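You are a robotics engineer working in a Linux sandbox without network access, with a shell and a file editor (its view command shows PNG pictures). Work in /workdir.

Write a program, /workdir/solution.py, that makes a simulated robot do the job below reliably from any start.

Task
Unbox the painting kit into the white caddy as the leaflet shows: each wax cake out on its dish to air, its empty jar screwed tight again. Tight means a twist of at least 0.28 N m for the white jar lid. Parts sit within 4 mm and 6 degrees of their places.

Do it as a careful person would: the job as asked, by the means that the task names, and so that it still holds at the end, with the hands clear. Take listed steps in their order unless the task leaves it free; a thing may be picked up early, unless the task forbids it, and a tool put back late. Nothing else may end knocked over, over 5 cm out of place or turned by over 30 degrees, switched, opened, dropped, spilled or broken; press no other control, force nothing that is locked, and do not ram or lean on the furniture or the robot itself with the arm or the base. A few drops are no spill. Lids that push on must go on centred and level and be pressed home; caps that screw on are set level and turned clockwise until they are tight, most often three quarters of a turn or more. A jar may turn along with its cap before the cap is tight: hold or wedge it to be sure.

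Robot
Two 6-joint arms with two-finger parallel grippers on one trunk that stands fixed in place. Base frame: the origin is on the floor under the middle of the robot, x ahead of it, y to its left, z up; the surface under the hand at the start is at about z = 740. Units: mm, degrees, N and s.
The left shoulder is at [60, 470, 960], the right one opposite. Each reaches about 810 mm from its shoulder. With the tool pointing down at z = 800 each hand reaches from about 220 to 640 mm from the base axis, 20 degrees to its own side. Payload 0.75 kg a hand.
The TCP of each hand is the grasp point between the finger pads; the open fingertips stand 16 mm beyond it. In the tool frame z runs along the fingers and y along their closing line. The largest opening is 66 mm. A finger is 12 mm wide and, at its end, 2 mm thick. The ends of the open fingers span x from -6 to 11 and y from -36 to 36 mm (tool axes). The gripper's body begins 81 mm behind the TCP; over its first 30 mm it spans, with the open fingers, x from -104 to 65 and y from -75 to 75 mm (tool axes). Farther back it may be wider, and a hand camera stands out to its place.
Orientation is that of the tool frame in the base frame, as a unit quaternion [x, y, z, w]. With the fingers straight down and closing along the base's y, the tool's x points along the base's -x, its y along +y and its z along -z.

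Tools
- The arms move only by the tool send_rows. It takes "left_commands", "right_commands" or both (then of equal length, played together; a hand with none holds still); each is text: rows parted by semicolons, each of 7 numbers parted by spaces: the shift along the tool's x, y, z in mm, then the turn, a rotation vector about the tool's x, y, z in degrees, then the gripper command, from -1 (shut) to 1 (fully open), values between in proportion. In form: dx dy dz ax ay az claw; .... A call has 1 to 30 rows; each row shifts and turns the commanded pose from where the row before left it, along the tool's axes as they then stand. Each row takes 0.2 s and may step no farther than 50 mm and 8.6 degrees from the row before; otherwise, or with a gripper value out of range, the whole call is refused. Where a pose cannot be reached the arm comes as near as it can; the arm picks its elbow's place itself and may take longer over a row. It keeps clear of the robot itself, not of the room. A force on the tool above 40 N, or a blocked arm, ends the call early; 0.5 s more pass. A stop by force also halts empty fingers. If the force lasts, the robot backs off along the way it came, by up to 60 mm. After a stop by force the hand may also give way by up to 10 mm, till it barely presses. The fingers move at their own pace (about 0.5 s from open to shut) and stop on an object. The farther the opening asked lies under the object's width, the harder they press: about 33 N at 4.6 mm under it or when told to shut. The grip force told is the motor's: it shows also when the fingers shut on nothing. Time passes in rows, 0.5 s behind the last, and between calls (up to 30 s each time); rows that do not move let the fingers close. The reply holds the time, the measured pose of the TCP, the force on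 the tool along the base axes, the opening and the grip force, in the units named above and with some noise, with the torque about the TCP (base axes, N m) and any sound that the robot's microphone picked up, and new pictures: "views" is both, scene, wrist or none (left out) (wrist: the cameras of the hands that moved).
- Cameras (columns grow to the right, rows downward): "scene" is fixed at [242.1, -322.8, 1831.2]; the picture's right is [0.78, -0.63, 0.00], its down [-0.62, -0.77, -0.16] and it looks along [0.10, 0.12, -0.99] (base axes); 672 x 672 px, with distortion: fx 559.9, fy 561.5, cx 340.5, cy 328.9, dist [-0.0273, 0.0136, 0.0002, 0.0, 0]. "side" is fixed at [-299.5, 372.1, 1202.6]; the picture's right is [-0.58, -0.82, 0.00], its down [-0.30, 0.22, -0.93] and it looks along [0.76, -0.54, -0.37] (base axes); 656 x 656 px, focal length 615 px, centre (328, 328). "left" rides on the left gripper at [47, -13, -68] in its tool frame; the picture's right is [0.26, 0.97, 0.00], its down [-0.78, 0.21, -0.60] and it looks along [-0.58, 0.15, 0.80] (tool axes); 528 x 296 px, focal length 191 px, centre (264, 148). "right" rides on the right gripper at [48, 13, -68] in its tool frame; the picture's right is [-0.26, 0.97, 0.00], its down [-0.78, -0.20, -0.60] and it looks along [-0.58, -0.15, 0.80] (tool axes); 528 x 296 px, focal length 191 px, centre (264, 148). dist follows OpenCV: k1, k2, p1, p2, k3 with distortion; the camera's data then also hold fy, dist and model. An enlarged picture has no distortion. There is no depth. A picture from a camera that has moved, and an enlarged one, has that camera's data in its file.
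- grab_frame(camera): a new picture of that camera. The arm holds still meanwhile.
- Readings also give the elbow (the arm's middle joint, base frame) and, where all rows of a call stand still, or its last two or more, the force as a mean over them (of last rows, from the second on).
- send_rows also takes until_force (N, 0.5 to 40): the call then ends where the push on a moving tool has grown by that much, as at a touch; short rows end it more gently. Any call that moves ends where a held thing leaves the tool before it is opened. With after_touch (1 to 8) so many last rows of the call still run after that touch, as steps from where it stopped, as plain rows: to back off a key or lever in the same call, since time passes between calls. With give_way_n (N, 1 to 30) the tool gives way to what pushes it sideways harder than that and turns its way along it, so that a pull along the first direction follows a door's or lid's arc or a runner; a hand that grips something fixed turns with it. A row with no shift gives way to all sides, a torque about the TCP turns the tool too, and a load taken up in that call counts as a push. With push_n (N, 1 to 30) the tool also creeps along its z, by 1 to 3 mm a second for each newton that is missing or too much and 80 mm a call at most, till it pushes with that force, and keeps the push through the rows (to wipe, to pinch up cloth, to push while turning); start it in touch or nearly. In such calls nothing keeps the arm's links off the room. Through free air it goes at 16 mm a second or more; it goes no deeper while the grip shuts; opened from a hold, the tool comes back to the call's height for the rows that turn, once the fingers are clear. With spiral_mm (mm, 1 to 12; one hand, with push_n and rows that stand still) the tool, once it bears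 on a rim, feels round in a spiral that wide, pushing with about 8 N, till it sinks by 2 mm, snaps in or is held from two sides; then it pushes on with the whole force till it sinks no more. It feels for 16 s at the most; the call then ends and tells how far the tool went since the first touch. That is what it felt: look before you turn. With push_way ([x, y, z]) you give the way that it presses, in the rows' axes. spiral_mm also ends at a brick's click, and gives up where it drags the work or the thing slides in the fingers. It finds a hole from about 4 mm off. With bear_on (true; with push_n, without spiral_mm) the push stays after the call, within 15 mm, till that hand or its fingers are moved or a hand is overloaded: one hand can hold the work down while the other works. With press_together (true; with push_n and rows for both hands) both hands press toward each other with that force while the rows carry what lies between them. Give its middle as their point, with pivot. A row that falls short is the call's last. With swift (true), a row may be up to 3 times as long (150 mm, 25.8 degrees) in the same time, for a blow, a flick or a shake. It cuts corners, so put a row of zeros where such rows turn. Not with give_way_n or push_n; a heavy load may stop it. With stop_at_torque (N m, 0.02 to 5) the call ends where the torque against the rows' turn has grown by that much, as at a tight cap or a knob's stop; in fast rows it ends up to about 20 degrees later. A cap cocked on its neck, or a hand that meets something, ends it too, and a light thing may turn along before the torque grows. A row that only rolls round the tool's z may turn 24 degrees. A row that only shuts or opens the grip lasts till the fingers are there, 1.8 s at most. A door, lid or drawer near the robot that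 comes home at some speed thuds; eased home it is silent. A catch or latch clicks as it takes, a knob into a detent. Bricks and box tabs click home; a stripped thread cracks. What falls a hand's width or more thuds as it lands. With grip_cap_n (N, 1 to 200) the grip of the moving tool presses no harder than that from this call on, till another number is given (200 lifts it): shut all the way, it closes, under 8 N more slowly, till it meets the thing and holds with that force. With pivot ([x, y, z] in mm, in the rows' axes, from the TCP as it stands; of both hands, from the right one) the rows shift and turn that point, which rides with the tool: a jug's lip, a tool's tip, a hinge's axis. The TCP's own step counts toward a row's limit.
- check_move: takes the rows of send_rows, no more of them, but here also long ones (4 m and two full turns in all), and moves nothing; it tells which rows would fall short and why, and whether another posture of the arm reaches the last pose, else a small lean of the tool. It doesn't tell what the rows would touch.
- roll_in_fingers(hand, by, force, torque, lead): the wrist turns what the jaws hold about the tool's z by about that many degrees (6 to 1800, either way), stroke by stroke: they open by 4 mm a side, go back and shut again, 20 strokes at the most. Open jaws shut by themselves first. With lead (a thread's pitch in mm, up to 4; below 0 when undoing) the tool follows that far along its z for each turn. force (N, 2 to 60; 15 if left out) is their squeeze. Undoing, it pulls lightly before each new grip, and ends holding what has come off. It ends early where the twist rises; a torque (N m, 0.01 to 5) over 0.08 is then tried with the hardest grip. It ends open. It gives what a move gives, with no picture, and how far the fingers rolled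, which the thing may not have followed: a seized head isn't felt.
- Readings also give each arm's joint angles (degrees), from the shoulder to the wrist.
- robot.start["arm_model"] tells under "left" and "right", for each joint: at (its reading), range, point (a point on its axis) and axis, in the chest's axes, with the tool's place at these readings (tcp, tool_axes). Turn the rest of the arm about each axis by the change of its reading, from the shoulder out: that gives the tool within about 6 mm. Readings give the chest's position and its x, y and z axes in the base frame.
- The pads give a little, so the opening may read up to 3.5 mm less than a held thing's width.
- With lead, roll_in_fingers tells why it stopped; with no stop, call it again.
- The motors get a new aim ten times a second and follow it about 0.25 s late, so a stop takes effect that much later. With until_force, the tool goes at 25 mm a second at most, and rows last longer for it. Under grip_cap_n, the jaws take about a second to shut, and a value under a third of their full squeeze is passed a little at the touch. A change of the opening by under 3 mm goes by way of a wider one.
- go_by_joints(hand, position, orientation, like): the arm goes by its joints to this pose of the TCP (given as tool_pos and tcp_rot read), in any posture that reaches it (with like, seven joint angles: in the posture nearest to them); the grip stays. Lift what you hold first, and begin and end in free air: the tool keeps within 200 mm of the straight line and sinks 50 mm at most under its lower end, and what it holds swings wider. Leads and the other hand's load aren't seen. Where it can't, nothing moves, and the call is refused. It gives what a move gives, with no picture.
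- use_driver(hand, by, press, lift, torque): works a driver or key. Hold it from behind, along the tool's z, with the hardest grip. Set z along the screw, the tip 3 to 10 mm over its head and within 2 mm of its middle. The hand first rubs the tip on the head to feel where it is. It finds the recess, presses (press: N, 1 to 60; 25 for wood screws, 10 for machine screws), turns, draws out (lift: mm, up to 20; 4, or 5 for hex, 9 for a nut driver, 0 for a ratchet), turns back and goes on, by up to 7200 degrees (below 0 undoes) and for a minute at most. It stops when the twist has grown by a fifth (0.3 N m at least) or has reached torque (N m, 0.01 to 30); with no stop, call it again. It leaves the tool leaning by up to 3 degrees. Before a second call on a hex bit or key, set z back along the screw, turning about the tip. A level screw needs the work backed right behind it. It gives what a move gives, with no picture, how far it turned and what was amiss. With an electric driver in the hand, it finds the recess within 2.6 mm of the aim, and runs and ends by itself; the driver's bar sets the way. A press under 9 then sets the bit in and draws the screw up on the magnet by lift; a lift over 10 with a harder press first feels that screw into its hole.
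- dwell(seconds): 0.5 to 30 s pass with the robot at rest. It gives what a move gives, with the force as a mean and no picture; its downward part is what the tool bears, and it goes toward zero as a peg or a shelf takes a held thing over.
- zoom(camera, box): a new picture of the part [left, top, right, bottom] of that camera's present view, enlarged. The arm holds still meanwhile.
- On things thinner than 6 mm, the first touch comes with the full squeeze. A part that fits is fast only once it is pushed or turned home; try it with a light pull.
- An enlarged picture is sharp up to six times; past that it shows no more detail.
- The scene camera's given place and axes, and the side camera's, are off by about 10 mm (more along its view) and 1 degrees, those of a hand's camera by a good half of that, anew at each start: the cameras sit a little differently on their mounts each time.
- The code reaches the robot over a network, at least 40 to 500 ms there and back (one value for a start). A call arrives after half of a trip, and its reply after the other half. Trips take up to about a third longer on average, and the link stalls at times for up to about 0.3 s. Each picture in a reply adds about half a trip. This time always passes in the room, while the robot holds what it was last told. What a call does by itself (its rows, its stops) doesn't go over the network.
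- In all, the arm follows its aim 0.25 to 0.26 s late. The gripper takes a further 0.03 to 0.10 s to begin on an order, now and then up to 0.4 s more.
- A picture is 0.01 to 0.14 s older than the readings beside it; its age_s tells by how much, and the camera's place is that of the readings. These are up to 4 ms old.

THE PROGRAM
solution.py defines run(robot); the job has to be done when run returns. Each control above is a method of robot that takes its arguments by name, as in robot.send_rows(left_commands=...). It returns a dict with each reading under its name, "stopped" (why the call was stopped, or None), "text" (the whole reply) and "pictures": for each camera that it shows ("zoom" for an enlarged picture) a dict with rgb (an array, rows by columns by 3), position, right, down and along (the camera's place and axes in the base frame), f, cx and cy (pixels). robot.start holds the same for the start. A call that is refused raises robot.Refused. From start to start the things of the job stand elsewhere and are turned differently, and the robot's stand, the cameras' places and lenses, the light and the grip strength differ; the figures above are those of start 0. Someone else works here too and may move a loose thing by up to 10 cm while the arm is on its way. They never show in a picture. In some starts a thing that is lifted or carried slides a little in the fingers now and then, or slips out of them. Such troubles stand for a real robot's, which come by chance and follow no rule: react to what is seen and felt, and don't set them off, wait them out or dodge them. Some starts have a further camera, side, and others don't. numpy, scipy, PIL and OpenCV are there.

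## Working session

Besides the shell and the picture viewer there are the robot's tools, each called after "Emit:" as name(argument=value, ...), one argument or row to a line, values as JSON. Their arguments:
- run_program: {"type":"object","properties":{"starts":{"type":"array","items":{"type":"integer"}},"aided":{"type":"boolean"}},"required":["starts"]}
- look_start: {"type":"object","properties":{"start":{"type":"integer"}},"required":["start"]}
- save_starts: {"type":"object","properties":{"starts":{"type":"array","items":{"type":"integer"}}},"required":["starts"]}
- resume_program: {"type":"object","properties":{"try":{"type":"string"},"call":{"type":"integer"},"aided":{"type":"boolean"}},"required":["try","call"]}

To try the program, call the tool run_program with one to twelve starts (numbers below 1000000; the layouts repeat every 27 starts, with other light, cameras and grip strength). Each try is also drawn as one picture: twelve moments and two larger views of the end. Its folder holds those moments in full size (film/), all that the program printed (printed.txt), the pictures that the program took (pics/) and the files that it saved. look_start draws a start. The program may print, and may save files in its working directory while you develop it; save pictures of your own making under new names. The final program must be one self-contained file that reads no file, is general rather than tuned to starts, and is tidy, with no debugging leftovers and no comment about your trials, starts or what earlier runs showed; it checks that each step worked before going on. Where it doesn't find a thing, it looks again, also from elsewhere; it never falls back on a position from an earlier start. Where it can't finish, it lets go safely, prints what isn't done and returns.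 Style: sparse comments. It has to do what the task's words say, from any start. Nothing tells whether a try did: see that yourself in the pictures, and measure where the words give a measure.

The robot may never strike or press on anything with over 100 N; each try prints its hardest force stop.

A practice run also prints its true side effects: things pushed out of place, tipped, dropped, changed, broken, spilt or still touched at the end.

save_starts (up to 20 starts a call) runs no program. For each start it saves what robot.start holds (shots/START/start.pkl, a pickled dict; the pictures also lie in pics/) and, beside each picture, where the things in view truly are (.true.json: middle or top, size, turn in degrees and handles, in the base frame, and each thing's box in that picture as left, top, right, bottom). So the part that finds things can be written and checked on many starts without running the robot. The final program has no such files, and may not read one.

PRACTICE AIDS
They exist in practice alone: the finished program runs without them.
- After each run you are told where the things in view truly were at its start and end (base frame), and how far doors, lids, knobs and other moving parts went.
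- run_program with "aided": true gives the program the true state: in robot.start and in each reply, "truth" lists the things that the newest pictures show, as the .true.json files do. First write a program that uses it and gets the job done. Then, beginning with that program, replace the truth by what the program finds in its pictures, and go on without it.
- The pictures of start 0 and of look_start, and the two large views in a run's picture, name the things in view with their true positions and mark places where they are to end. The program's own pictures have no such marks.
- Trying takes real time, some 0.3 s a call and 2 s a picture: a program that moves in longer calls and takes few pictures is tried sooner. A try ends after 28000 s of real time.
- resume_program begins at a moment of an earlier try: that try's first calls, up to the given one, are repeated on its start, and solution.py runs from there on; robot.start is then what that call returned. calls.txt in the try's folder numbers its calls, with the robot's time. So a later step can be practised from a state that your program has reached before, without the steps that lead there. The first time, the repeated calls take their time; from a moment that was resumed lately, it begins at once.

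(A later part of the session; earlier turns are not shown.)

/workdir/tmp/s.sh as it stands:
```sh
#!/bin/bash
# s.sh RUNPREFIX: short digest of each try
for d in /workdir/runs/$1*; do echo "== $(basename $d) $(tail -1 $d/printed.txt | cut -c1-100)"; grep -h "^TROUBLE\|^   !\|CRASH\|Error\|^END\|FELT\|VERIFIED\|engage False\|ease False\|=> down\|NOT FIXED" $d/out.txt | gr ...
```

Emit:
run_program(
  starts=[118,124,126,130,132,123,125,111],
  aided=true,
)

```text
start 118: the program ran to its end; ended at 622 s after 432 calls; force stops 0; side effects: none; picture: runs/034_start118/film.png
truly, at the start (base frame, mm): wax jar middle [357.0, 358.0, 759.0], turned 31.0 degrees; pink wax cake middle [315.0, 275.0, 758.0], turned -90.0 degrees; lilac sorting tray middle [458.0, 222.0, 761.0], turned -56.0 degrees; pink placing pen middle [377.0, -282.0, 778.0], turned 90.0 degrees; pink drill tube middle [583.0, -421.0, 767.0], turned -59.0 degrees; wax jar middle [273.0, -66.0, 763.0], turned 29.0 degrees; blue wax cake middle [315.0, 179.0, 758.0], turned -90.0 degrees; lilac sorting tray middle [574.0, 231.0, 754.0], turned 108.0 degrees; blue placing pen middle [377.0, -392.0, 778.0], turned 90.0 degrees; blue drill tube middle [290.0, -420.0, 780.0], turned -85.0 degrees; guarded tweezers middle [377.0, -337.0, 774.0], turned 90.0 degrees; white jar lid middle [357.0, 362.0, 770.0], turned 31.0 degrees; white jar lid middle [273.0, -66.0, 774.0], turned 29.0 degrees; upturned carton top middle [395.0, -337.0, 763.0], turned -90.0 degrees; purple kit carton middle [395.0, 227.0, 759.0], turned -90.0 degrees; white desk caddy middle [420.0, -55.0, 775.0], turned -90.0 degrees
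truly, at the end (base frame, mm): wax jar middle [359.0, 51.0, 771.0], turned 2.0 degrees; pink wax cake middle [359.0, -18.0, 766.0], turned -177.0 degrees; lilac sorting tray middle [418.0, 6.0, 768.0], turned 90.0 degrees; pink placing pen middle [484.0, -4.0, 817.0], turned -111.0 degrees; pink drill tube middle [484.0, 50.0, 803.0], turned 96.0 degrees; wax jar middle [360.0, -161.0, 771.0], turned 22.0 degrees; blue wax cake middle [358.0, -91.0, 766.0], turned 158.0 degrees; lilac sorting tray middle [420.0, -116.0, 768.0], turned 90.0 degrees; blue placing pen middle [485.0, -107.0, 817.0], turned -142.0 degrees; blue drill tube middle [485.0, -160.0, 803.0], turned 97.0 degrees; guarded tweezers middle [485.0, -55.0, 817.0], turned -90.0 degrees; white jar lid middle [359.0, 51.0, 782.0], turned 2.0 degrees; white jar lid middle [360.0, -161.0, 782.0], turned 22.0 degrees; purple kit carton middle [395.0, 227.0, 759.0], turned -90.0 degrees; upturned carton top middle [395.0, -337.0, 763.0], turned -90.0 degrees; unboxing project board middle [395.0, -55.0, 744.0], turned -90.0 degrees
All parts are in the caddy, and both lids are tight.

start 124: the program ran to its end; ended at 1167 s after 653 calls; force stops 0; side effects: none; picture: runs/034_start124/film.png
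truly, at the start (base frame, mm): wax jar middle [323.0, 369.0, 754.0], turned 159.0 degrees; pink wax cake middle [315.0, 275.0, 758.0], turned -90.0 degrees; lilac sorting tray middle [390.0, 192.0, 761.0], turned 103.0 degrees; pink placing pen middle [377.0, -282.0, 778.0], turned 90.0 degrees; pink drill tube middle [280.0, -292.0, 780.0], turned 60.0 degrees; wax jar middle [469.0, 269.0, 767.0], turned 115.0 degrees; blue wax cake middle [315.0, 179.0, 758.0], turned -90.0 degrees; lilac sorting tray middle [569.0, 251.0, 754.0], turned -77.0 degrees; blue placing pen middle [377.0, -392.0, 778.0], turned 90.0 degrees; blue drill tube middle [581.0, -287.0, 760.0], turned 97.0 degrees; guarded tweezers middle [377.0, -337.0, 774.0], turned 90.0 degrees; white jar lid middle [323.0, 369.0, 765.0], turned 159.0 degrees; white jar lid middle [469.0, 269.0, 778.0], turned 115.0 degrees; unboxing project board middle [395.0, -55.0, 744.0], turned -90.0 degrees; white desk caddy middle [420.0, -55.0, 775.0], turned -90.0 degrees; purple kit carton middle [395.0, 227.0, 759.0], turned -90.0 degrees
truly, at the end (base frame, mm): wax jar middle [354.0, -161.0, 777.0], turned -164.0 degrees; pink wax cake middle [357.0, -18.0, 766.0], turned 77.0 degrees; lilac sorting tray middle [417.0, 10.0, 771.0], turned -90.0 degrees; pink placing pen middle [482.0, -2.0, 817.0], turned -107.0 degrees; pink drill tube middle [482.0, 50.0, 803.0], turned -115.0 degrees; wax jar middle [355.0, 51.0, 771.0], turned 15.0 degrees; blue wax cake middle [356.0, -90.0, 766.0], turned 97.0 degrees; lilac sorting tray middle [416.0, -117.0, 768.0], turned -89.0 degrees; blue placing pen middle [483.0, -106.0, 817.0], turned -139.0 degrees; blue drill tube middle [484.0, -159.0, 803.0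], turned -140.0 degrees; guarded tweezers middle [483.0, -53.0, 817.0], turned -90.0 degrees; white jar lid middle [359.0, -161.0, 787.0], turned -164.0 degrees; white jar lid middle [355.0, 51.0, 782.0], turned 15.0 degrees; purple kit carton middle [395.0, 227.0, 759.0], turned -90.0 degrees; upturned carton top middle [395.0, -341.0, 763.0], turned -90.0 degrees; unboxing project board middle [395.0, -55.0, 744.0], turned -90.0 degrees
All parts are in the caddy, and both lids are tight.

start 126: the program ran to its end; ended at 674 s after 451 calls; force stops 0; side effects: none; picture: runs/034_start126/film.png
truly, at the start (base frame, mm): wax jar middle [306.0, -105.0, 763.0], turned 57.0 degrees; pink wax cake middle [365.0, 225.0, 762.0], turned -90.0 degrees; lilac sorting tray middle [357.0, 213.0, 761.0], turned 80.0 degrees; pink placing pen middle [427.0, -332.0, 778.0], turned 90.0 degrees; pink drill tube middle [551.0, -360.0, 780.0], turned 76.0 degrees; wax jar middle [323.0, 14.0, 763.0], turned -123.0 degrees; blue wax cake middle [365.0, 129.0, 758.0], turned -90.0 degrees; lilac sorting tray middle [530.0, 177.0, 761.0], turned -90.0 degrees; blue placing pen middle [427.0, -442.0, 778.0], turned 90.0 degrees; blue drill tube middle [309.0, -213.0, 776.0], turned -78.0 degrees; guarded tweezers middle [427.0, -387.0, 774.0], turned 90.0 degrees; white jar lid middle [306.0, -105.0, 774.0], turned 57.0 degrees; white jar lid middle [323.0, 14.0, 774.0], turned -123.0 degrees; unboxing project board middle [445.0, -105.0, 744.0], turned -90.0 degrees; white desk caddy middle [470.0, -105.0, 775.0], turned -90.0 degrees; purple kit carton middle [445.0, 177.0, 759.0], turned -90.0 degrees
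truly, at the end (base frame, mm): wax jar middle [409.0, -209.0, 771.0], turned 123.0 degrees; pink wax cake middle [408.0, -67.0, 766.0], turned -176.0 degrees; lilac sorting tray middle [467.0, -41.0, 768.0], turned -90.0 degrees; pink placing pen middle [535.0, -51.0, 817.0], turned -124.0 degrees; pink drill tube middle [534.0, 0.0, 803.0], turned -14.0 degrees; wax jar middle [409.0, 1.0, 771.0], turned -48.0 degrees; blue wax cake middle [409.0, -140.0, 766.0], turned -20.0 degrees; lilac sorting tray middle [469.0, -167.0, 768.0], turned -90.0 degrees; blue placing pen middle [535.0, -156.0, 817.0], turned -127.0 degrees; blue drill tube middle [535.0, -210.0, 803.0], turned 121.0 degrees; guarded tweezers middle [533.0, -105.0, 817.0], turned -90.0 degrees; white jar lid middle [409.0, -209.0, 782.0], turned 123.0 degrees; white jar lid middle [409.0, 1.0, 782.0], turned -48.0 degrees
All parts are in the caddy, and both lids are tight.

start 130: the program ran to its end; ended at 986 s after 507 calls; force stops 0; side effects: none; picture: runs/034_start130/film.png
truly, at the start (base frame, mm): wax jar middle [490.0, 94.0, 767.0], turned 27.0 degrees; pink wax cake middle [365.0, 225.0, 758.0], turned -90.0 degrees; lilac sorting tray middle [359.0, 155.0, 761.0], turned 90.0 degrees; pink placing pen middle [427.0, -333.0, 778.0], turned 90.0 degrees; pink drill tube middle [597.0, -445.0, 776.0], turned 82.0 degrees; wax jar middle [324.0, 315.0, 754.0], turned 98.0 degrees; blue wax cake middle [363.0, 129.0, 762.0], turned -89.0 degrees; lilac sorting tray middle [505.0, 222.0, 761.0], turned -163.0 degrees; blue placing pen middle [427.0, -443.0, 778.0], turned 90.0 degrees; blue drill tube middle [546.0, -421.0, 780.0], turned 135.0 degrees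; guarded tweezers middle [427.0, -387.0, 774.0], turned 90.0 degrees; white jar lid middle [490.0, 94.0, 778.0], turned 27.0 degrees; white jar lid middle [324.0, 315.0, 765.0], turned 98.0 degrees; white desk caddy middle [470.0, -105.0, 775.0], turned -90.0 degrees; unboxing project board middle [445.0, -105.0, 744.0], turned -90.0 degrees; upturned carton top middle [445.0, -387.0, 763.0], turned -90.0 degrees
truly, at the end (base frame, mm): wax jar middle [410.0, 1.0, 771.0], turned 23.0 degrees; pink wax cake middle [409.0, -69.0, 766.0], turned 97.0 degrees; lilac sorting tray middle [469.0, -42.0, 768.0], turned -90.0 degrees; pink placing pen middle [535.0, -53.0, 817.0], turned -126.0 degrees; pink drill tube middle [535.0, 0.0, 803.0], turned 81.0 degrees; wax jar middle [409.0, -210.0, 771.0], turned 140.0 degrees; blue wax cake middle [410.0, -141.0, 766.0], turned -24.0 degrees; lilac sorting tray middle [468.0, -168.0, 768.0], turned 90.0 degrees; blue placing pen middle [534.0, -157.0, 817.0], turned -129.0 degrees; blue drill tube middle [536.0, -210.0, 803.0], turned 54.0 degrees; guarded tweezers middle [535.0, -105.0, 817.0], turned -90.0 degrees; white jar lid middle [410.0, 1.0, 782.0], turned 23.0 degrees; white jar lid middle [409.0, -210.0, 782.0], turned 140.0 degrees
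All parts are in the caddy, and both lids are tight.

start 132: the program ran to its end; ended at 828 s after 462 calls; force stops 0; side effects: none; picture: runs/034_start132/film.png
truly, at the start (base frame, mm): wax jar middle [360.0, 217.0, 767.0], turned -123.0 degrees; pink wax cake middle [365.0, 275.0, 758.0], turned -90.0 degrees; lilac sorting tray middle [450.0, 227.0, 761.0], turned -90.0 degrees; pink placing pen middle [427.0, -283.0, 778.0], turned 90.0 degrees; pink drill tube middle [625.0, -146.0, 767.0], turned -106.0 degrees; wax jar middle [351.0, 142.0, 767.0], turned -105.0 degrees; blue wax cake middle [365.0, 179.0, 758.0], turned -90.0 degrees; lilac sorting tray middle [526.0, 275.0, 761.0], turned -100.0 degrees; blue placing pen middle [427.0, -393.0, 778.0], turned 90.0 degrees; blue drill tube middle [632.0, -275.0, 752.0], turned 90.0 degrees; guarded tweezers middle [427.0, -337.0, 774.0], turned 90.0 degrees; white jar lid middle [360.0, 217.0, 778.0], turned -123.0 degrees; white jar lid middle [351.0, 142.0, 778.0], turned -105.0 degrees; purple kit carton middle [445.0, 227.0, 759.0], turned -90.0 degrees; white desk caddy middle [470.0, -55.0, 775.0], turned -90.0 degrees; unboxing project board middle [445.0, -55.0, 744.0], turned -90.0 degrees
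truly, at the end (base frame, mm): wax jar middle [409.0, -159.0, 771.0], turned 14.0 degrees; pink wax cake middle [409.0, -20.0, 766.0], turned 119.0 degrees; lilac sorting tray middle [469.0, -117.0, 768.0], turned 90.0 degrees; pink placing pen middle [536.0, -3.0, 817.0], turned -121.0 degrees; pink drill tube middle [534.0, 50.0, 803.0], turned -70.0 degrees; wax jar middle [409.0, 51.0, 771.0], turned 7.0 degrees; blue wax cake middle [409.0, -92.0, 766.0], turned 84.0 degrees; lilac sorting tray middle [469.0, 6.0, 768.0], turned 90.0 degrees; blue placing pen middle [536.0, -107.0, 817.0], turned -117.0 degrees; blue drill tube middle [535.0, -160.0, 803.0], turned 31.0 degrees; guarded tweezers middle [535.0, -54.0, 817.0], turned -90.0 degrees; white jar lid middle [409.0, -159.0, 782.0], turned 14.0 degrees; white jar lid middle [409.0, 51.0, 782.0], turned 7.0 degrees; purple kit carton middle [445.0, 227.0, 759.0], turned -90.0 degrees
All parts are in the caddy, and both lids are tight.

start 123: the program ran to its end; ended at 698 s after 446 calls; force stops 0; side effects: none; picture: runs/034_start123/film.png
truly, at the start (base frame, mm): wax jar middle [308.0, 243.0, 767.0], turned -23.0 degrees; pink wax cake middle [316.0, 278.0, 758.0], turned -92.0 degrees; lilac sorting tray middle [400.0, 227.0, 761.0], turned -90.0 degrees; pink placing pen middle [377.0, -283.0, 778.0], turned 90.0 degrees; pink drill tube middle [570.0, -333.0, 767.0], turned -175.0 degrees; wax jar middle [565.0, 1.0, 760.0], turned -139.0 degrees; blue wax cake middle [315.0, 179.0, 758.0], turned -90.0 degrees; lilac sorting tray middle [491.0, 238.0, 761.0], turned 77.0 degrees; blue placing pen middle [377.0, -393.0, 778.0], turned 90.0 degrees; blue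 drill tube middle [592.0, -248.0, 752.0], turned 91.0 degrees; guarded tweezers middle [377.0, -337.0, 774.0], turned 90.0 degrees; white jar lid middle [308.0, 243.0, 778.0], turned -23.0 degrees; white jar lid middle [570.0, 1.0, 770.0], turned -139.0 degrees; white desk caddy middle [420.0, -55.0, 775.0], turned -90.0 degrees; unboxing project board middle [395.0, -55.0, 744.0], turned -90.0 degrees; purple kit carton middle [395.0, 227.0, 759.0], turned -90.0 degrees
truly, at the end (base frame, mm): wax jar middle [359.0, 50.0, 771.0], turned 126.0 degrees; pink wax cake middle [358.0, -19.0, 766.0], turned -6.0 degrees; lilac sorting tray middle [420.0, -117.0, 768.0], turned 90.0 degrees; pink placing pen middle [486.0, -3.0, 817.0], turned -108.0 degrees; pink drill tube middle [485.0, 50.0, 803.0], turned 106.0 degrees; wax jar middle [359.0, -161.0, 771.0], turned -131.0 degrees; blue wax cake middle [359.0, -92.0, 766.0], turned 163.0 degrees; lilac sorting tray middle [418.0, 7.0, 768.0], turned 90.0 degrees; blue placing pen middle [484.0, -107.0, 817.0], turned -128.0 degrees; blue drill tube middle [484.0, -161.0, 803.0], turned -159.0 degrees; guarded tweezers middle [484.0, -56.0, 817.0], turned -90.0 degrees; white jar lid middle [359.0, 50.0, 782.0], turned 126.0 degrees; white jar lid middle [359.0, -161.0, 782.0], turned -131.0 degrees; purple kit carton middle [395.0, 227.0, 759.0], turned -90.0 degrees; upturned carton top middle [394.0, -340.0, 763.0], turned -90.0 degrees; unboxing project board middle [395.0, -55.0, 744.0], turned -90.0 degrees
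All parts are in the caddy, and both lids are tight.

start 125: the program ran to its end; ended at 660 s after 423 calls; force stops 0; side effects: none; picture: runs/034_start125/film.png
truly, at the start (base frame, mm): wax jar middle [480.0, 158.0, 767.0], turned -82.0 degrees; pink wax cake middle [312.0, 272.0, 758.0], turned -86.0 degrees; lilac sorting tray middle [400.0, 227.0, 761.0], turned -90.0 degrees; pink placing pen middle [377.0, -283.0, 778.0], turned 90.0 degrees; pink drill tube middle [312.0, -250.0, 780.0], turned -3.0 degrees; wax jar middle [334.0, 297.0, 773.0], turned -146.0 degrees; blue wax cake middle [315.0, 179.0, 758.0], turned -90.0 degrees; lilac sorting tray middle [488.0, 242.0, 761.0], turned -80.0 degrees; blue placing pen middle [377.0, -393.0, 778.0], turned 90.0 degrees; blue drill tube middle [543.0, -104.0, 776.0], turned -126.0 degrees; guarded tweezers middle [377.0, -337.0, 774.0], turned 90.0 degrees; white jar lid middle [480.0, 158.0, 778.0], turned -82.0 degrees; white jar lid middle [344.0, 292.0, 775.0], turned -146.0 degrees; purple kit carton middle [395.0, 227.0, 759.0], turned -90.0 degrees; white desk caddy middle [420.0, -55.0, 775.0], turned -90.0 degrees; unboxing project board middle [395.0, -55.0, 744.0], turned -90.0 degrees
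truly, at the end (base frame, mm): wax jar middle [360.0, 49.0, 771.0], turned -129.0 degrees; pink wax cake middle [359.0, -19.0, 766.0], turned -172.0 degrees; lilac sorting tray middle [419.0, -117.0, 768.0], turned 90.0 degrees; pink placing pen middle [485.0, -3.0, 817.0], turned -111.0 degrees; pink drill tube middle [485.0, 49.0, 803.0], turned 123.0 degrees; wax jar middle [359.0, -160.0, 771.0], turned 133.0 degrees; blue wax cake middle [358.0, -89.0, 766.0], turned 48.0 degrees; lilac sorting tray middle [419.0, 6.0, 768.0], turned -90.0 degrees; blue placing pen middle [485.0, -107.0, 817.0], turned -126.0 degrees; blue drill tube middle [485.0, -161.0, 803.0], turned 166.0 degrees; guarded tweezers middle [484.0, -55.0, 817.0], turned -89.0 degrees; white jar lid middle [360.0, 49.0, 782.0], turned -129.0 degrees; white jar lid middle [359.0, -160.0, 782.0], turned 133.0 degrees; purple kit carton middle [395.0, 227.0, 759.0], turned -90.0 degrees; upturned carton top middle [395.0, -338.0, 763.0], turned -90.0 degrees; unboxing project board middle [395.0, -55.0, 744.0], turned -90.0 degrees
All parts are in the caddy, and both lids are tight.

start 111: the program ran to its end; ended at 725 s after 444 calls; force stops 0; side effects: none; picture: runs/034_start111/film.png
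truly, at the start (base frame, mm): wax jar middle [290.0, 34.0, 763.0], turned 143.0 degrees; pink wax cake middle [316.0, 276.0, 758.0], turned -95.0 degrees; lilac sorting tray middle [401.0, 227.0, 761.0], turned -90.0 degrees; pink placing pen middle [377.0, -282.0, 778.0], turned 90.0 degrees; pink drill tube middle [553.0, -431.0, 776.0], turned 84.0 degrees; wax jar middle [340.0, 254.0, 773.0], turned -126.0 degrees; blue wax cake middle [315.0, 179.0, 758.0], turned -90.0 degrees; lilac sorting tray middle [480.0, 227.0, 761.0], turned -90.0 degrees; blue placing pen middle [377.0, -392.0, 778.0], turned 90.0 degrees; blue drill tube middle [383.0, -429.0, 780.0], turned -61.0 degrees; guarded tweezers middle [377.0, -337.0, 774.0], turned 90.0 degrees; white jar lid middle [290.0, 34.0, 774.0], turned 143.0 degrees; white jar lid middle [344.0, 244.0, 775.0], turned -126.0 degrees; upturned carton top middle [395.0, -337.0, 763.0], turned -90.0 degrees; purple kit carton middle [395.0, 227.0, 759.0], turned -90.0 degrees; white desk caddy middle [420.0, -55.0, 775.0], turned -90.0 degrees
truly, at the end (base frame, mm): wax jar middle [357.0, 51.0, 771.0], turned -82.0 degrees; pink wax cake middle [358.0, -18.0, 766.0], turned 24.0 degrees; lilac sorting tray middle [417.0, 9.0, 768.0], turned -90.0 degrees; pink placing pen middle [484.0, -2.0, 817.0], turned -113.0 degrees; pink drill tube middle [485.0, 52.0, 803.0], turned -109.0 degrees; wax jar middle [358.0, -158.0, 771.0], turned -93.0 degrees; blue wax cake middle [358.0, -89.0, 766.0], turned 149.0 degrees; lilac sorting tray middle [419.0, -115.0, 768.0], turned 90.0 degrees; blue placing pen middle [484.0, -106.0, 817.0], turned -129.0 degrees; blue drill tube middle [485.0, -159.0, 803.0],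 turned 98.0 degrees; guarded tweezers middle [486.0, -54.0, 817.0], turned -90.0 degrees; white jar lid middle [357.0, 51.0, 782.0], turned -82.0 degrees; white jar lid middle [358.0, -158.0, 782.0], turned -93.0 degrees; purple kit carton middle [395.0, 227.0, 759.0], turned -90.0 degrees; upturned carton top middle [395.0, -339.0, 763.0], turned -90.0 degrees; unboxing project board middle [395.0, -55.0, 744.0], turned -90.0 degrees
All parts are in the caddy, and both lids are tight.
```

```bash
cd /workdir; tmp/s.sh 034 150 | head -90
```

```text
== 034_start111 All parts are in the caddy, and both lids are tight.
VERIFIED 227 237 lilac tray False
TROUBLE 237 Trouble the lilac tray is not where it should be
END 722.6 443 []
== 034_start118 All parts are in the caddy, and both lids are tight.
TROUBLE 204 Replan the lilac tray is not where it was thought to be
  => down [1.24 0.12 0.41]
END 621.3 430 []
== 034_start123 All parts are in the caddy, and both lids are tight.
  => down [0.38 0.17 0.45]
  => down [ 1.9   0.09 90.02]
END 697.0 445 []
== 034_start124 All parts are in the caddy, and both lids are tight.
TROUBLE 174 Trouble the lilac tray is not to be seen
TROUBLE 186 Trouble the lilac tray is not to be seen
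TROUBLE 198 Trouble the lilac tray is not to be seen
TROUBLE 210 Trouble the lilac tray is not to be seen
TROUBLE 222 Trouble the lilac tray is not to be seen
  ease False (4.7, 0.8, 1.175) (-0.0 -0.6 12.9 F0) (0.1 -0.2 7.2 F2) (-0.2 0.3 4.4 F2) (0.0 0.1 3.9 F5) (0.3 -0.1 3.1 F5) (0.4 -0.7 2.2 F5) (0.6 -0.4 
  FELT 18 [-3.29  3.22  0.36  1.95  0.45 -0.63] [ 3.5 -4.6 -2. ]
VERIFIED 284 288 lilac tray True
TROUBLE 291 Replan the lilac tray is not where it was thought to be
  => down [0.75 0.39 0.05]
  => down [ 1.54  0.07 90.02]
TROUBLE 451 Replan the jar is not where it was thought to be
TROUBLE 454 Trouble the jar is not to be seen
TROUBLE 482 Trouble there is no way to take the jar to its place
  ease False (7.7, 0.7, 3.234) (-0.5 -0.2 14.0 F0) (-0.1 -0.4 10.7 F2) (-0.7 -0.8 7.8 F2) (-0.8 0.4 7.9 F1) (-0.7 -0.1 7.5 F1) (-0.1 -0.1 6.6 F6) (0.2
  FELT 18 [ 5.34 -1.48  0.33  0.55  0.46  1.67] [-3.2 -2.  -0.2]
  ease False (7.7, 0.7, 3.234) (5.3 -1.4 6.7 F-0) (5.6 -0.9 6.3 F6) (5.6 -0.5 6.3 F7) (5.3 -0.1 6.2 F8)
END 1165.8 652 []
== 034_start125 All parts are in the caddy, and both lids are tight.
TROUBLE 38 Trouble the blue wax cake has moved
  => down [0.83 0.01 0.07]
END 658.4 422 []
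== 034_start126 All parts are in the caddy, and both lids are tight.
  => down [1.11 0.25 0.06]
  ease False (43.7, 1.5, 18.354) (-1.5 -0.8 48.3 F0) (-2.0 -1.9 43.4 F1) (-0.9 0.1 41.8 F0) (-0.1 -0.9 40.0 F2) (0.7 -0.1 33.5 F1) (2.1 1.3 28.9 F1) (
END 672.6 450 []
== 034_start130 All parts are in the caddy, and both lids are tight.
  => down [0.49 0.17 0.02]
   ! 141 send_rows ["right hand out of reach, approached as far as the arm can: row 1 (row 1: the arm can't take that pose from this posture; short by
   ! 183 send_rows ["right hand out of reach, approached as far as the arm can: row 1 (row 1: the arm can't take that pose from this posture; short by
  => down [1.62 0.39 0.04]
  => down [0.37 0.08 0.09]
  ease False (43.7, 1.5, 18.354) (0.7 0.1 48.3 F0) (0.4 0.7 47.0 F2) (0.2 0.7 45.1 F1) (-0.8 -0.0 42.8 F2) (-1.0 0.0 40.4 F2) (-0.0 0.6 33.7 F2) (-0.6
  ease False (43.7, 1.5, 18.354) (1.3 0.9 50.6 F0) (-0.1 -0.2 46.4 F2) (-0.5 -0.4 44.1 F1) (0.4 -0.1 41.7 F3) (0.6 -0.4 40.2 F1) (0.0 -0.1 32.4 F2) (0
  FELT 8 [ -3.07   0.37 -28.09   0.41  -1.71  -0.38] [ 0.3  0.9 -1.1]
  ease False (43.7, 0.9, 18.354) (0.3 -0.4 47.2 F0) (0.2 -1.2 45.4 F1) (0.1 -1.3 44.9 F1) (0.3 0.8 45.0 F2) (0.1 0.9 44.5 F1) (0.2 1.1 42.8 F4) (0.4 0
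  ease False (43.7, 0.9, 18.354) (0.6 1.4 48.7 F0) (1.8 0.7 48.9 F1) (-0.0 0.5 46.4 F1) (-0.5 0.1 44.6 F1) (-0.0 -0.1 43.7 F2) (0.5 -0.2 42.6 F3) (0.8
  FELT 14 [ -4.03  -1.76 -39.63   1.13  -0.06   0.43] [-0.4 -0.7 -1.9]
END 981.6 503 []
== 034_start132 All parts are in the caddy, and both lids are tight.
  => down [1.62 0.03 0.01]
  => down [1.02 0.3  0.14]
  => down [ 0.26  0.08 90.05]
END 825.1 461 []
```

```bash
cd /workdir && grep -n "^TRANSFER\|=>\|^SURVEY\|TROUBLE\|FELT" runs/034_start124/out.txt | cut -c1-190
```

```text
1:SURVEY 11 t 6.0 C [420. -55.   0.] []
13:TRANSFER 11 t 6.0 real 115 pink wax cake left 12 12 [-104.89  329.92  758.  ] -> [-61.  36. 766.] final 0+0 q [ 35.  25. 118.   5.  48.  14.] [  61.   47.   71.   -8.   52. -144.]
33:  => placed [0.63 0.08 0.02]
34:TRANSFER 39 t 77.9 real 197 blue wax cake left 24 24 [-104.92  233.99  757.99] -> [-61. -36. 766.] final 0+1 q [49. 42. 88. -1. 74.  2.] [  66.   55.   60.  -16.   44. -145.]
50:  => placed [0.69 0.05 0.01]
51:SURVEY 67 t 118.1 C [420. -55.   0.] []
63:TRANSFER 67 t 118.1 real 261 jar left 12 12 [ 49.09 323.67 768.48] -> [-61.  105.  772.5] final 0+0 q [ 31.  40.  86. -12.  63. -43.] [  60.   40.   84.  -15.   50. -112.]
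92:  => placed [0.7  0.3  0.09]
93:TRANSFER 120 t 202.1 real 394 jar left 40 40 [-96.75 423.65 755.47] -> [ -61.  -105.   772.5] final 0+1 q [ 43.  31. 120. -34.  62. -23.] [ 62.  60.  53.  22.  30. 145.]
118:  => placed [0.79 0.24 0.04]
119:SURVEY 172 t 288.9 C [420. -55.   0.] []
131:TRANSFER 172 t 288.9 real 533 lilac tray left 25 25 [-29.81 246.97 761.06] -> [ -1.  62. 768.] final 0+1 q [ 45.  49.  73. -15.  79. -27.] [ 49.  44.  81.  24.  38. 120.]
134:TROUBLE 174 Trouble the lilac tray is not to be seen
136:SURVEY 184 t 303.9 C [420. -55.   0.] []
148:TRANSFER 184 t 303.9 real 557 lilac tray left 25 25 [-29.82 246.99 761.01] -> [ -1.  62. 768.] final 0+1 q [ 45.  49.  73. -15.  79. -27.] [ 49.  44.  81.  24.  38. 120.]
151:TROUBLE 186 Trouble the lilac tray is not to be seen
153:SURVEY 196 t 320.2 C [420. -55.   0.] []
165:TRANSFER 196 t 320.2 real 584 lilac tray left 25 25 [-29.81 246.99 761.01] -> [ -1.  62. 768.] final 0+1 q [ 45.  49.  73. -15.  79. -27.] [ 49.  44.  81.  24.  38. 120.]
168:TROUBLE 198 Trouble the lilac tray is not to be seen
170:SURVEY 208 t 336.5 C [420. -55.   0.] []
182:TRANSFER 208 t 336.5 real 610 lilac tray left 25 25 [-29.81 246.99 761.01] -> [ -1.  62. 768.] final 0+1 q [ 45.  49.  73. -15.  79. -27.] [ 49.  44.  81.  24.  38. 120.]
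185:TROUBLE 210 Trouble the lilac tray is not to be seen
187:SURVEY 220 t 352.6 C [420. -55.   0.] []
199:TRANSFER 220 t 352.6 real 636 lilac tray left 25 25 [-29.81 246.99 761.01] -> [ -1.  62. 768.] final 0+1 q [ 45.  49.  73. -15.  79. -27.] [ 49.  44.  81.  24.  38. 120.]
202:TROUBLE 222 Trouble the lilac tray is not to be seen
204:SURVEY 232 t 368.6 C [420. -55.   0.] []
216:SURVEY 239 t 368.6 C [420. -55.   0.] []
231:TRANSFER 246 t 389.8 real 692 lilac tray left 25 25 [-30.93 252.28 761.02] -> [ -1.  62. 768.] final 0+1 q [ 45.  48.  75. -15.  78. -27.] [ 49.  44.  81.  25.  38. 120.]
245:  FELT 18 [-3.29  3.22  0.36  1.95  0.45 -0.63] [ 3.5 -4.6 -2. ]
253:  => placed [2.51 0.1  0.8 ]
254:TRANSFER 288 t 471.2 real 822 lilac tray left -32 -30 [149.76 304.6  758.07] -> [-137.  -30.  757.]  6+3 q [ 15.  62.  49.  31.  76. -66.] [ 66.  50.  73.  21.  31. -41.]
257:TROUBLE 291 Replan the lilac tray is not where it was thought to be
258:TRANSFER 291 t 484.6 real 839 lilac tray left -20 -15 [149.43 304.39 754.67] -> [-137.    0.  757.]  6+1 q [ 16.  60.  50.  17.  79. -64.] [ 65.  45.  78.   7.  43. -31.]
275:  => down [0.75 0.39 0.05]
276:TRANSFER 310 t 514.0 real 877 lilac tray right 0 0 [-136.79   -0.71  757.39] -> [ -1. -62. 768.] final 0+0 q [ 65.  38.  91.  -2.  51. -23.] [ 47.  41.  83.  -2.  57. -41.]
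292:  => placed [1.61 0.03 0.15]
293:SURVEY 338 t 548.0 C [420. -55.   0.] [('caddy', array([-2.06,  1.37,  0.  ]))]
305:TRANSFER 338 t 548.0 real 929 pink tube right 52 52 [-139.97 -236.95  780.  ] -> [ 62.33 106.74 803.  ] final 0+1 q [ 53.  39. 100. -20.  90. -12.] [43. 52. 68. 64. 32. 95.]
321:  => placed [0.85 0.12 0.03]
322:TRANSFER 370 t 592.4 real 1030 blue tube right 35 16 [ 160.53 -232.58  759.86] -> [-138.71  -59.43  761.5 ]  1+0 q [  28.   42.   94.  -58.   27. -105.] [ 52.  29. 112.  24.  34. 102.]
339:  => down [ 1.54  0.07 90.02]
340:TRANSFER 391 t 670.4 real 1107 blue tube right -30 60 [-138.    -60.79  761.43] -> [  63.55 -103.25  803.  ] final 4+1 q [ 70.  47.  79. -21.  78. 149.] [17. 50. 77. 62. 75. 57.]
356:  => placed [0.48 0.12 0.04]
357:SURVEY 424 t 711.3 C [420. -55.   0.] [('caddy', array([-2.06,  1.37,  0.  ]))]
369:SURVEY 431 t 711.3 C [420. -55.   0.] [('caddy', array([-2.06,  1.37,  0.  ]))]
388:TRANSFER 449 t 803.1 real 1298 jar right -32 52 [-139.54 -196.26  773.86] -> [ -62.45 -103.98  772.5 ] final 5+0 q [ 51.  34. 102.  -9.  74. 154.] [ 64.  56.  69. -37.  95. -34.]
391:TROUBLE 451 Replan the jar is not where it was thought to be
392:TRANSFER 451 t 816.7 real 1319 jar right 43 -40 [-135.71 -207.77  773.87] -> [ -62.45 -103.98  772.5 ] final 0+5 q [ 53.  42.  95. -13.  85. -24.] [  33.   46.   80.   29.   82. -138.]
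395:TROUBLE 454 Trouble the jar is not to be seen
397:SURVEY 464 t 845.2 C [420. -55.   0.] [('caddy', array([-2.06,  1.37,  0.  ]))]
409:SURVEY 471 t 845.2 C [420. -55.   0.] [('caddy', array([-2.06,  1.37,  0.  ]))]
427:TROUBLE 482 Trouble there is no way to take the jar to its place
429:SURVEY 493 t 920.7 C [420. -55.   0.] [('caddy', array([-2.06,  1.37,  0.  ]))]
441:SURVEY 500 t 920.7 C [420. -55.   0.] [('caddy', array([-2.06,  1.37,  0.  ]))]
453:TRANSFER 500 t 920.7 real 1527 jar right 12 12 [ -53.08 -104.17  780.5 ] -> [ -62.45 -103.98  772.5 ] final 0+0 q [ 52.  29. 103. -18.  45. -96.] [43. 36. 91.  8. 62. 40.]
468:  FELT 18 [ 5.34 -1.48  0.33  0.55  0.46  1.67] [-3.2 -2.  -0.2]
476:  => placed [0.7  0.02 0.06]
477:SURVEY 545 t 1026.6 C [420. -55.   0.] [('caddy', array([-2.29,  0.51,  0.  ]))]
489:TRANSFER 545 t 1026.6 real 1669 pink pen right -31 60 [ -43.39 -227.61  777.4 ] -> [ 62.26  53.06 817.  ] final 5+1 q [ 47.  21. 130. -68.  31. 106.] [ 64.  54.  70. -77.  53. -66.]
506:  => placed [0.5  0.04 0.68]
507:TRANSFER 572 t 1066.3 real 1723 blue pen right -39 52 [ -43.38 -337.71  777.4 ] -> [ 63.14 -50.94 817.  ] final 7+1 q [ 30.  16. 149.  57. -30. -33.] [ 59.  51.  70. -58.  70. -63.]
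524:  => placed [0.33 0.02 0.54]
525:SURVEY 611 t 1115.3 C [420. -55.   0.] [('caddy', array([-2.29,  0.51,  0.  ])), ('right carton', array([ -25.61, -286.45,    0.  ]))]
537:TRANSFER 611 t 1115.3 real 1802 tweezers right -38 52 [ -43.17 -282.2   773.5 ] -> [ 62.7    1.06 817.  ] final 7+1 q [ 37.  17. 147.  52. -27. -18.] [ 59.  44.  84. -73.  45. -69.]
554:  => placed [0.79 0.04 0.53]
555:SURVEY 652 t 1165.8 C [420. -55.   0.] [('caddy', array([-2.29,  0.51,  0.  ])), ('right carton', array([ -25.61, -286.45,    0.  ]))]
```

```bash
cd /workdir && sed -n '1,12p;119,135p;204,253p' runs/034_start124/out.txt | cut -c1-420
```

```text
SURVEY 11 t 6.0 C [420. -55.   0.] []
     pink wax cake [-104.89  329.92  758.  ] tilt 0.0 err [ 0.11 -0.08 -0.  ] true tilt 0 yaw -90.0  
     blue wax cake [-104.92  233.99  757.99] tilt 0.0 err [ 0.08 -0.01 -0.01] true tilt 0 yaw -90.0  
     jar [ 49.12 323.62 768.49] tilt 0.0 err [ 0.12 -0.38 -0.01] true tilt 0 yaw 115.0  
     jar [-96.76 423.63 755.49] tilt 0.0 err [ 0.24 -0.37 -0.01] true tilt 0 yaw 159.0  
     lilac tray [-29.81 246.91 761.  ] tilt 0.1 err [ 0.19 -0.09  0.  ] true tilt 0 yaw 103.0  
     lilac tray [149.76 304.6  758.07] tilt 21.2 err [ 0.76 -1.4   4.07] true tilt 11 yaw -77.0  
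     pink tube [-139.97 -236.95  780.  ] tilt 0.0 err [ 0.03  0.05 -0.  ] true tilt 0 yaw 60.0  
     blue tube [ 160.53 -232.58  759.86] tilt 72.1 err [-0.47 -0.58 -0.14] true tilt 72 yaw 97.0  
     pink pen [ -43.39 -227.61  777.4 ] tilt 90.0 err [-0.39 -0.61 -0.6 ] true tilt 90 yaw 90.0  
     blue pen [ -43.38 -337.71  777.4 ] tilt 90.0 err [-0.38 -0.71 -0.6 ] true tilt 90 yaw 90.0  
     tweezers [ -43.17 -282.2   773.5 ] tilt 90.0 err [-0.17 -0.2  -0.5 ] true tilt 90 yaw 90.0  
SURVEY 172 t 288.9 C [420. -55.   0.] []
     pink wax cake [-60.51  36.4  766.08] tilt 0.0 err [0.49 0.4  0.08] true tilt 0 yaw 77.0 placed 
     blue wax cake [-61.59 -35.64 766.05] tilt 0.0 err [ 0.41 -0.64  0.05] true tilt 0 yaw 97.0 placed 
     jar [-61.5 105.5 772.2] tilt 0.1 err [ 0.5 -0.5 -0.3] true tilt 0 yaw 14.0 placed 
     jar [ -61.79 -104.98  772.26] tilt 0.0 err [ 0.21  0.02 -0.24] true tilt 0 yaw -10.0 placed 
     lilac tray [-29.81 246.97 761.06] tilt 0.2 err [ 0.19 -0.03  0.06] true tilt 0 yaw 103.0  
     lilac tray [149.76 304.6  758.07] tilt 21.2 err [ 0.76 -1.4   4.07] true tilt 11 yaw -77.0  
     pink tube [-139.97 -236.95  780.  ] tilt 0.0 err [ 0.03  0.05 -0.  ] true tilt 0 yaw 60.0  
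     blue tube [ 160.53 -232.58  759.86] tilt 72.1 err [-0.47 -0.58 -0.14] true tilt 72 yaw 97.0  
     pink pen [ -43.39 -227.61  777.4 ] tilt 90.0 err [-0.39 -0.61 -0.6 ] true tilt 90 yaw 90.0  
     blue pen [ -43.38 -337.71  777.4 ] tilt 90.0 err [-0.38 -0.71 -0.6 ] true tilt 90 yaw 90.0  
     tweezers [ -43.17 -282.2   773.5 ] tilt 90.0 err [-0.17 -0.2  -0.5 ] true tilt 90 yaw 90.0  
TRANSFER 172 t 288.9 real 533 lilac tray left 25 25 [-29.81 246.97 761.06] -> [ -1.  62. 768.] final 0+1 q [ 45.  49.  73. -15.  79. -27.] [ 49.  44.  81.  24.  38. 120.]
  look 174 left  [-0.2   0.05 -0.02 -0.    0.04 -0.02] F [-5.   4.9  1.7]
  seek lilac tray q 0.36 shown 0.70 tint 0.14 [-29.83 246.94 761.  ] tilt 0.2 err [ 0.17 -0.06  0.  ] true tilt 0 yaw 103.0 
TROUBLE 174 Trouble the lilac tray is not to be seen
  grip 175 (24.8,) 24.8 F [-2.5  2.4  0.8]
SURVEY 232 t 368.6 C [420. -55.   0.] []
     pink wax cake [-60.51  36.4  766.08] tilt 0.0 err [0.49 0.4  0.08] true tilt 0 yaw 77.0 placed 
     blue wax cake [-61.59 -35.64 766.05] tilt 0.0 err [ 0.41 -0.64  0.05] true tilt 0 yaw 97.0 placed 
     jar [-61.5 105.5 772.2] tilt 0.1 err [ 0.5 -0.5 -0.3] true tilt 0 yaw 14.0 placed 
     jar [ -61.79 -104.98  772.26] tilt 0.0 err [ 0.21  0.02 -0.24] true tilt 0 yaw -10.0 placed 
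     lilac tray None  
     lilac tray [149.76 304.6  758.07] tilt 21.2 err [ 0.76 -1.4   4.07] true tilt 11 yaw -77.0  
     pink tube [-139.97 -236.95  780.  ] tilt 0.0 err [ 0.03  0.05 -0.  ] true tilt 0 yaw 60.0  
     blue tube [ 160.53 -232.58  759.86] tilt 72.1 err [-0.47 -0.58 -0.14] true tilt 72 yaw 97.0  
     pink pen [ -43.39 -227.61  777.4 ] tilt 90.0 err [-0.39 -0.61 -0.6 ] true tilt 90 yaw 90.0  
     blue pen [ -43.38 -337.71  777.4 ] tilt 90.0 err [-0.38 -0.71 -0.6 ] true tilt 90 yaw 90.0  
     tweezers [ -43.17 -282.2   773.5 ] tilt 90.0 err [-0.17 -0.2  -0.5 ] true tilt 90 yaw 90.0  
SURVEY 239 t 368.6 C [420. -55.   0.] []
     pink wax cake [-60.51  36.4  766.08] tilt 0.0 err [0.49 0.4  0.08] true tilt 0 yaw 77.0 placed 
     blue wax cake [-61.59 -35.64 766.05] tilt 0.0 err [ 0.41 -0.64  0.05] true tilt 0 yaw 97.0 placed 
     jar [-61.5 105.5 772.2] tilt 0.1 err [ 0.5 -0.5 -0.3] true tilt 0 yaw 14.0 placed 
     jar [ -61.79 -104.98  772.26] tilt 0.0 err [ 0.21  0.02 -0.24] true tilt 0 yaw -10.0 placed 
     lilac tray None  
     lilac tray [149.76 304.6  758.07] tilt 21.2 err [ 0.76 -1.4   4.07] true tilt 11 yaw -77.0  
     pink tube [-139.97 -236.95  780.  ] tilt 0.0 err [ 0.03  0.05 -0.  ] true tilt 0 yaw 60.0  
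     blue tube [ 160.53 -232.58  759.86] tilt 72.1 err [-0.47 -0.58 -0.14] true tilt 72 yaw 97.0  
     pink pen [ -43.39 -227.61  777.4 ] tilt 90.0 err [-0.39 -0.61 -0.6 ] true tilt 90 yaw 90.0  
     blue pen [ -43.38 -337.71  777.4 ] tilt 90.0 err [-0.38 -0.71 -0.6 ] true tilt 90 yaw 90.0  
     tweezers [ -43.17 -282.2   773.5 ] tilt 90.0 err [-0.17 -0.2  -0.5 ] true tilt 90 yaw 90.0  
  look 242 left  [ 0.14 -0.1  -0.1  -0.   -0.02  0.02] F [ 3.2 -2.1  0.7]
  look 244 left  [-0.28 -0.35  0.27  0.11 -0.01  0.06] F [-3.7  1.6 -1. ]
  look 246 left  [ 0.02  0.27 -0.12  0.03 -0.02  0.03] F [ 2.8 -3.6 -1.3]
TRANSFER 246 t 389.8 real 692 lilac tray left 25 25 [-30.93 252.28 761.02] -> [ -1.  62. 768.] final 0+1 q [ 45.  48.  75. -15.  78. -27.] [ 49.  44.  81.  25.  38. 120.]
  look 248 left  [ 0.01  0.14  0.07  0.04 -0.01 -0.04] F [-5.   4.   0.9]
  seek lilac tray q 0.58 shown 0.72 tint 0.51 [-31.34 252.19 761.16] tilt 0.0 err [-1.34  5.19  0.16] true tilt 0 yaw 103.0 
  settle [-0.06  1.61 -1.18] -> [ 0.14  0.52  1.22 -0.06  0.06 -0.06] 0.4 in 1 F [ 0.8 -0.7  1.4]
  settle [ 0.96 -0.66  1.03] -> [ 0.96 -0.66  1.03 -0.32 -0.21  0.05] 0.6 in 0 F [-2.   1.1  2.9]
  look 252 left NOT FIXED [0. 0. 0. 0. 0. 0.] F [-2.   1.1  2.9]
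  settle [ 1.23 -0.6   1.04] -> [-0.77  0.14  0.13 -0.39 -0.44 -0.25] 0.6 in 2 F [-3.5  4.1  1.3]
  grip 255 (0, 20) 2.0 F [-1.8  2.5  0.8]
  look 259 left  [ 0.09 -0.1  -0.11  0.03 -0.01 -0.01] F [ 0.8 -0.6  1.3]
  hold q 0.59 shown 0.31 d [-0.04  0.13  0.17 -0.11 -0.01  0.06] w 2.0 [ -2.45  60.95 795.13] tilt 0.3 err [ 0.55 -6.05  0.13] true tilt 0 yaw -90.0
  look 261 left  [ 0.02  0.09 -0.07  0.01 -0.01  0.01] F [ 0.8 -1.4  2.2]
  hold q 0.62 shown 0.31 d [-0.    0.04  0.   -0.    0.   -0.01] w 2.0 [ -1.07  61.54 781.12] tilt 0.4 err [-0.07 -5.46  0.12] true tilt 0 yaw -91.0
  ease False (4.7, 0.8, 1.175) (-0.0 -0.6 12.9 F0) (0.1 -0.2 7.2 F2) (-0.2 0.3 4.4 F2) (0.0 0.1 3.9 F5) (0.3 -0.1 3.1 F5) (0.4 -0.7 2.2 F5) (0.6 -0.4 1.3 F7) (0.7 -0.5 1.3 F8) (0.9 -0.7 1.3 F9) (1.0 -0.8 1.3 F9) (1.1 -1.0 1.3 F9) (1.1 -1.3 1.5 F10) (1.0 -1.3 1.4 F11) (0.9 -1.1 1.3 F10)
   ! 275 send_rows ['the left tool went since the first touch: [-4.0, 3.2, 0.1]']
  FELT 18 [-3.29  3.22  0.36  1.95  0.45 -0.63] [ 3.5 -4.6 -2. ]
  ease True (4.7, 0.8, 1.175) (-2.7 2.6 1.2 F-2) (-1.2 0.8 2.1 F2) (-0.9 -2.9 2.4 F2) (-1.9 -2.3 1.7 F4) (-1.7 -2.3 1.6 F4) (-1.6 -2.0 0.8 F4)
  grip 282 (10.4,) 10.0 F [-0.5  1.2  0.1]
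  look 284 left  [ 2.11 -1.36  0.09  0.   -0.18 -0.35] F [ 0.1  0.1 -3.8]
  seek lilac tray q 0.52 shown 0.59 tint 0.33 [ -0.76  64.12 768.14] tilt 0.1 err [ 2.24 -1.88 -2.86] true tilt 3 yaw -90.0 
  look 288 left  [ 1.84 -1.13  0.8   0.14 -0.04 -0.02] F [-1.3  1.1  0.6]
  seek lilac tray q 0.89 shown 1.00 tint 0.63 [ -0.63  64.48 768.1 ] tilt 0.1 err [ 2.37 -1.52 -2.9 ] true tilt 3 yaw -90.0 
VERIFIED 284 288 lilac tray True
  => placed [2.51 0.1  0.8 ]
```

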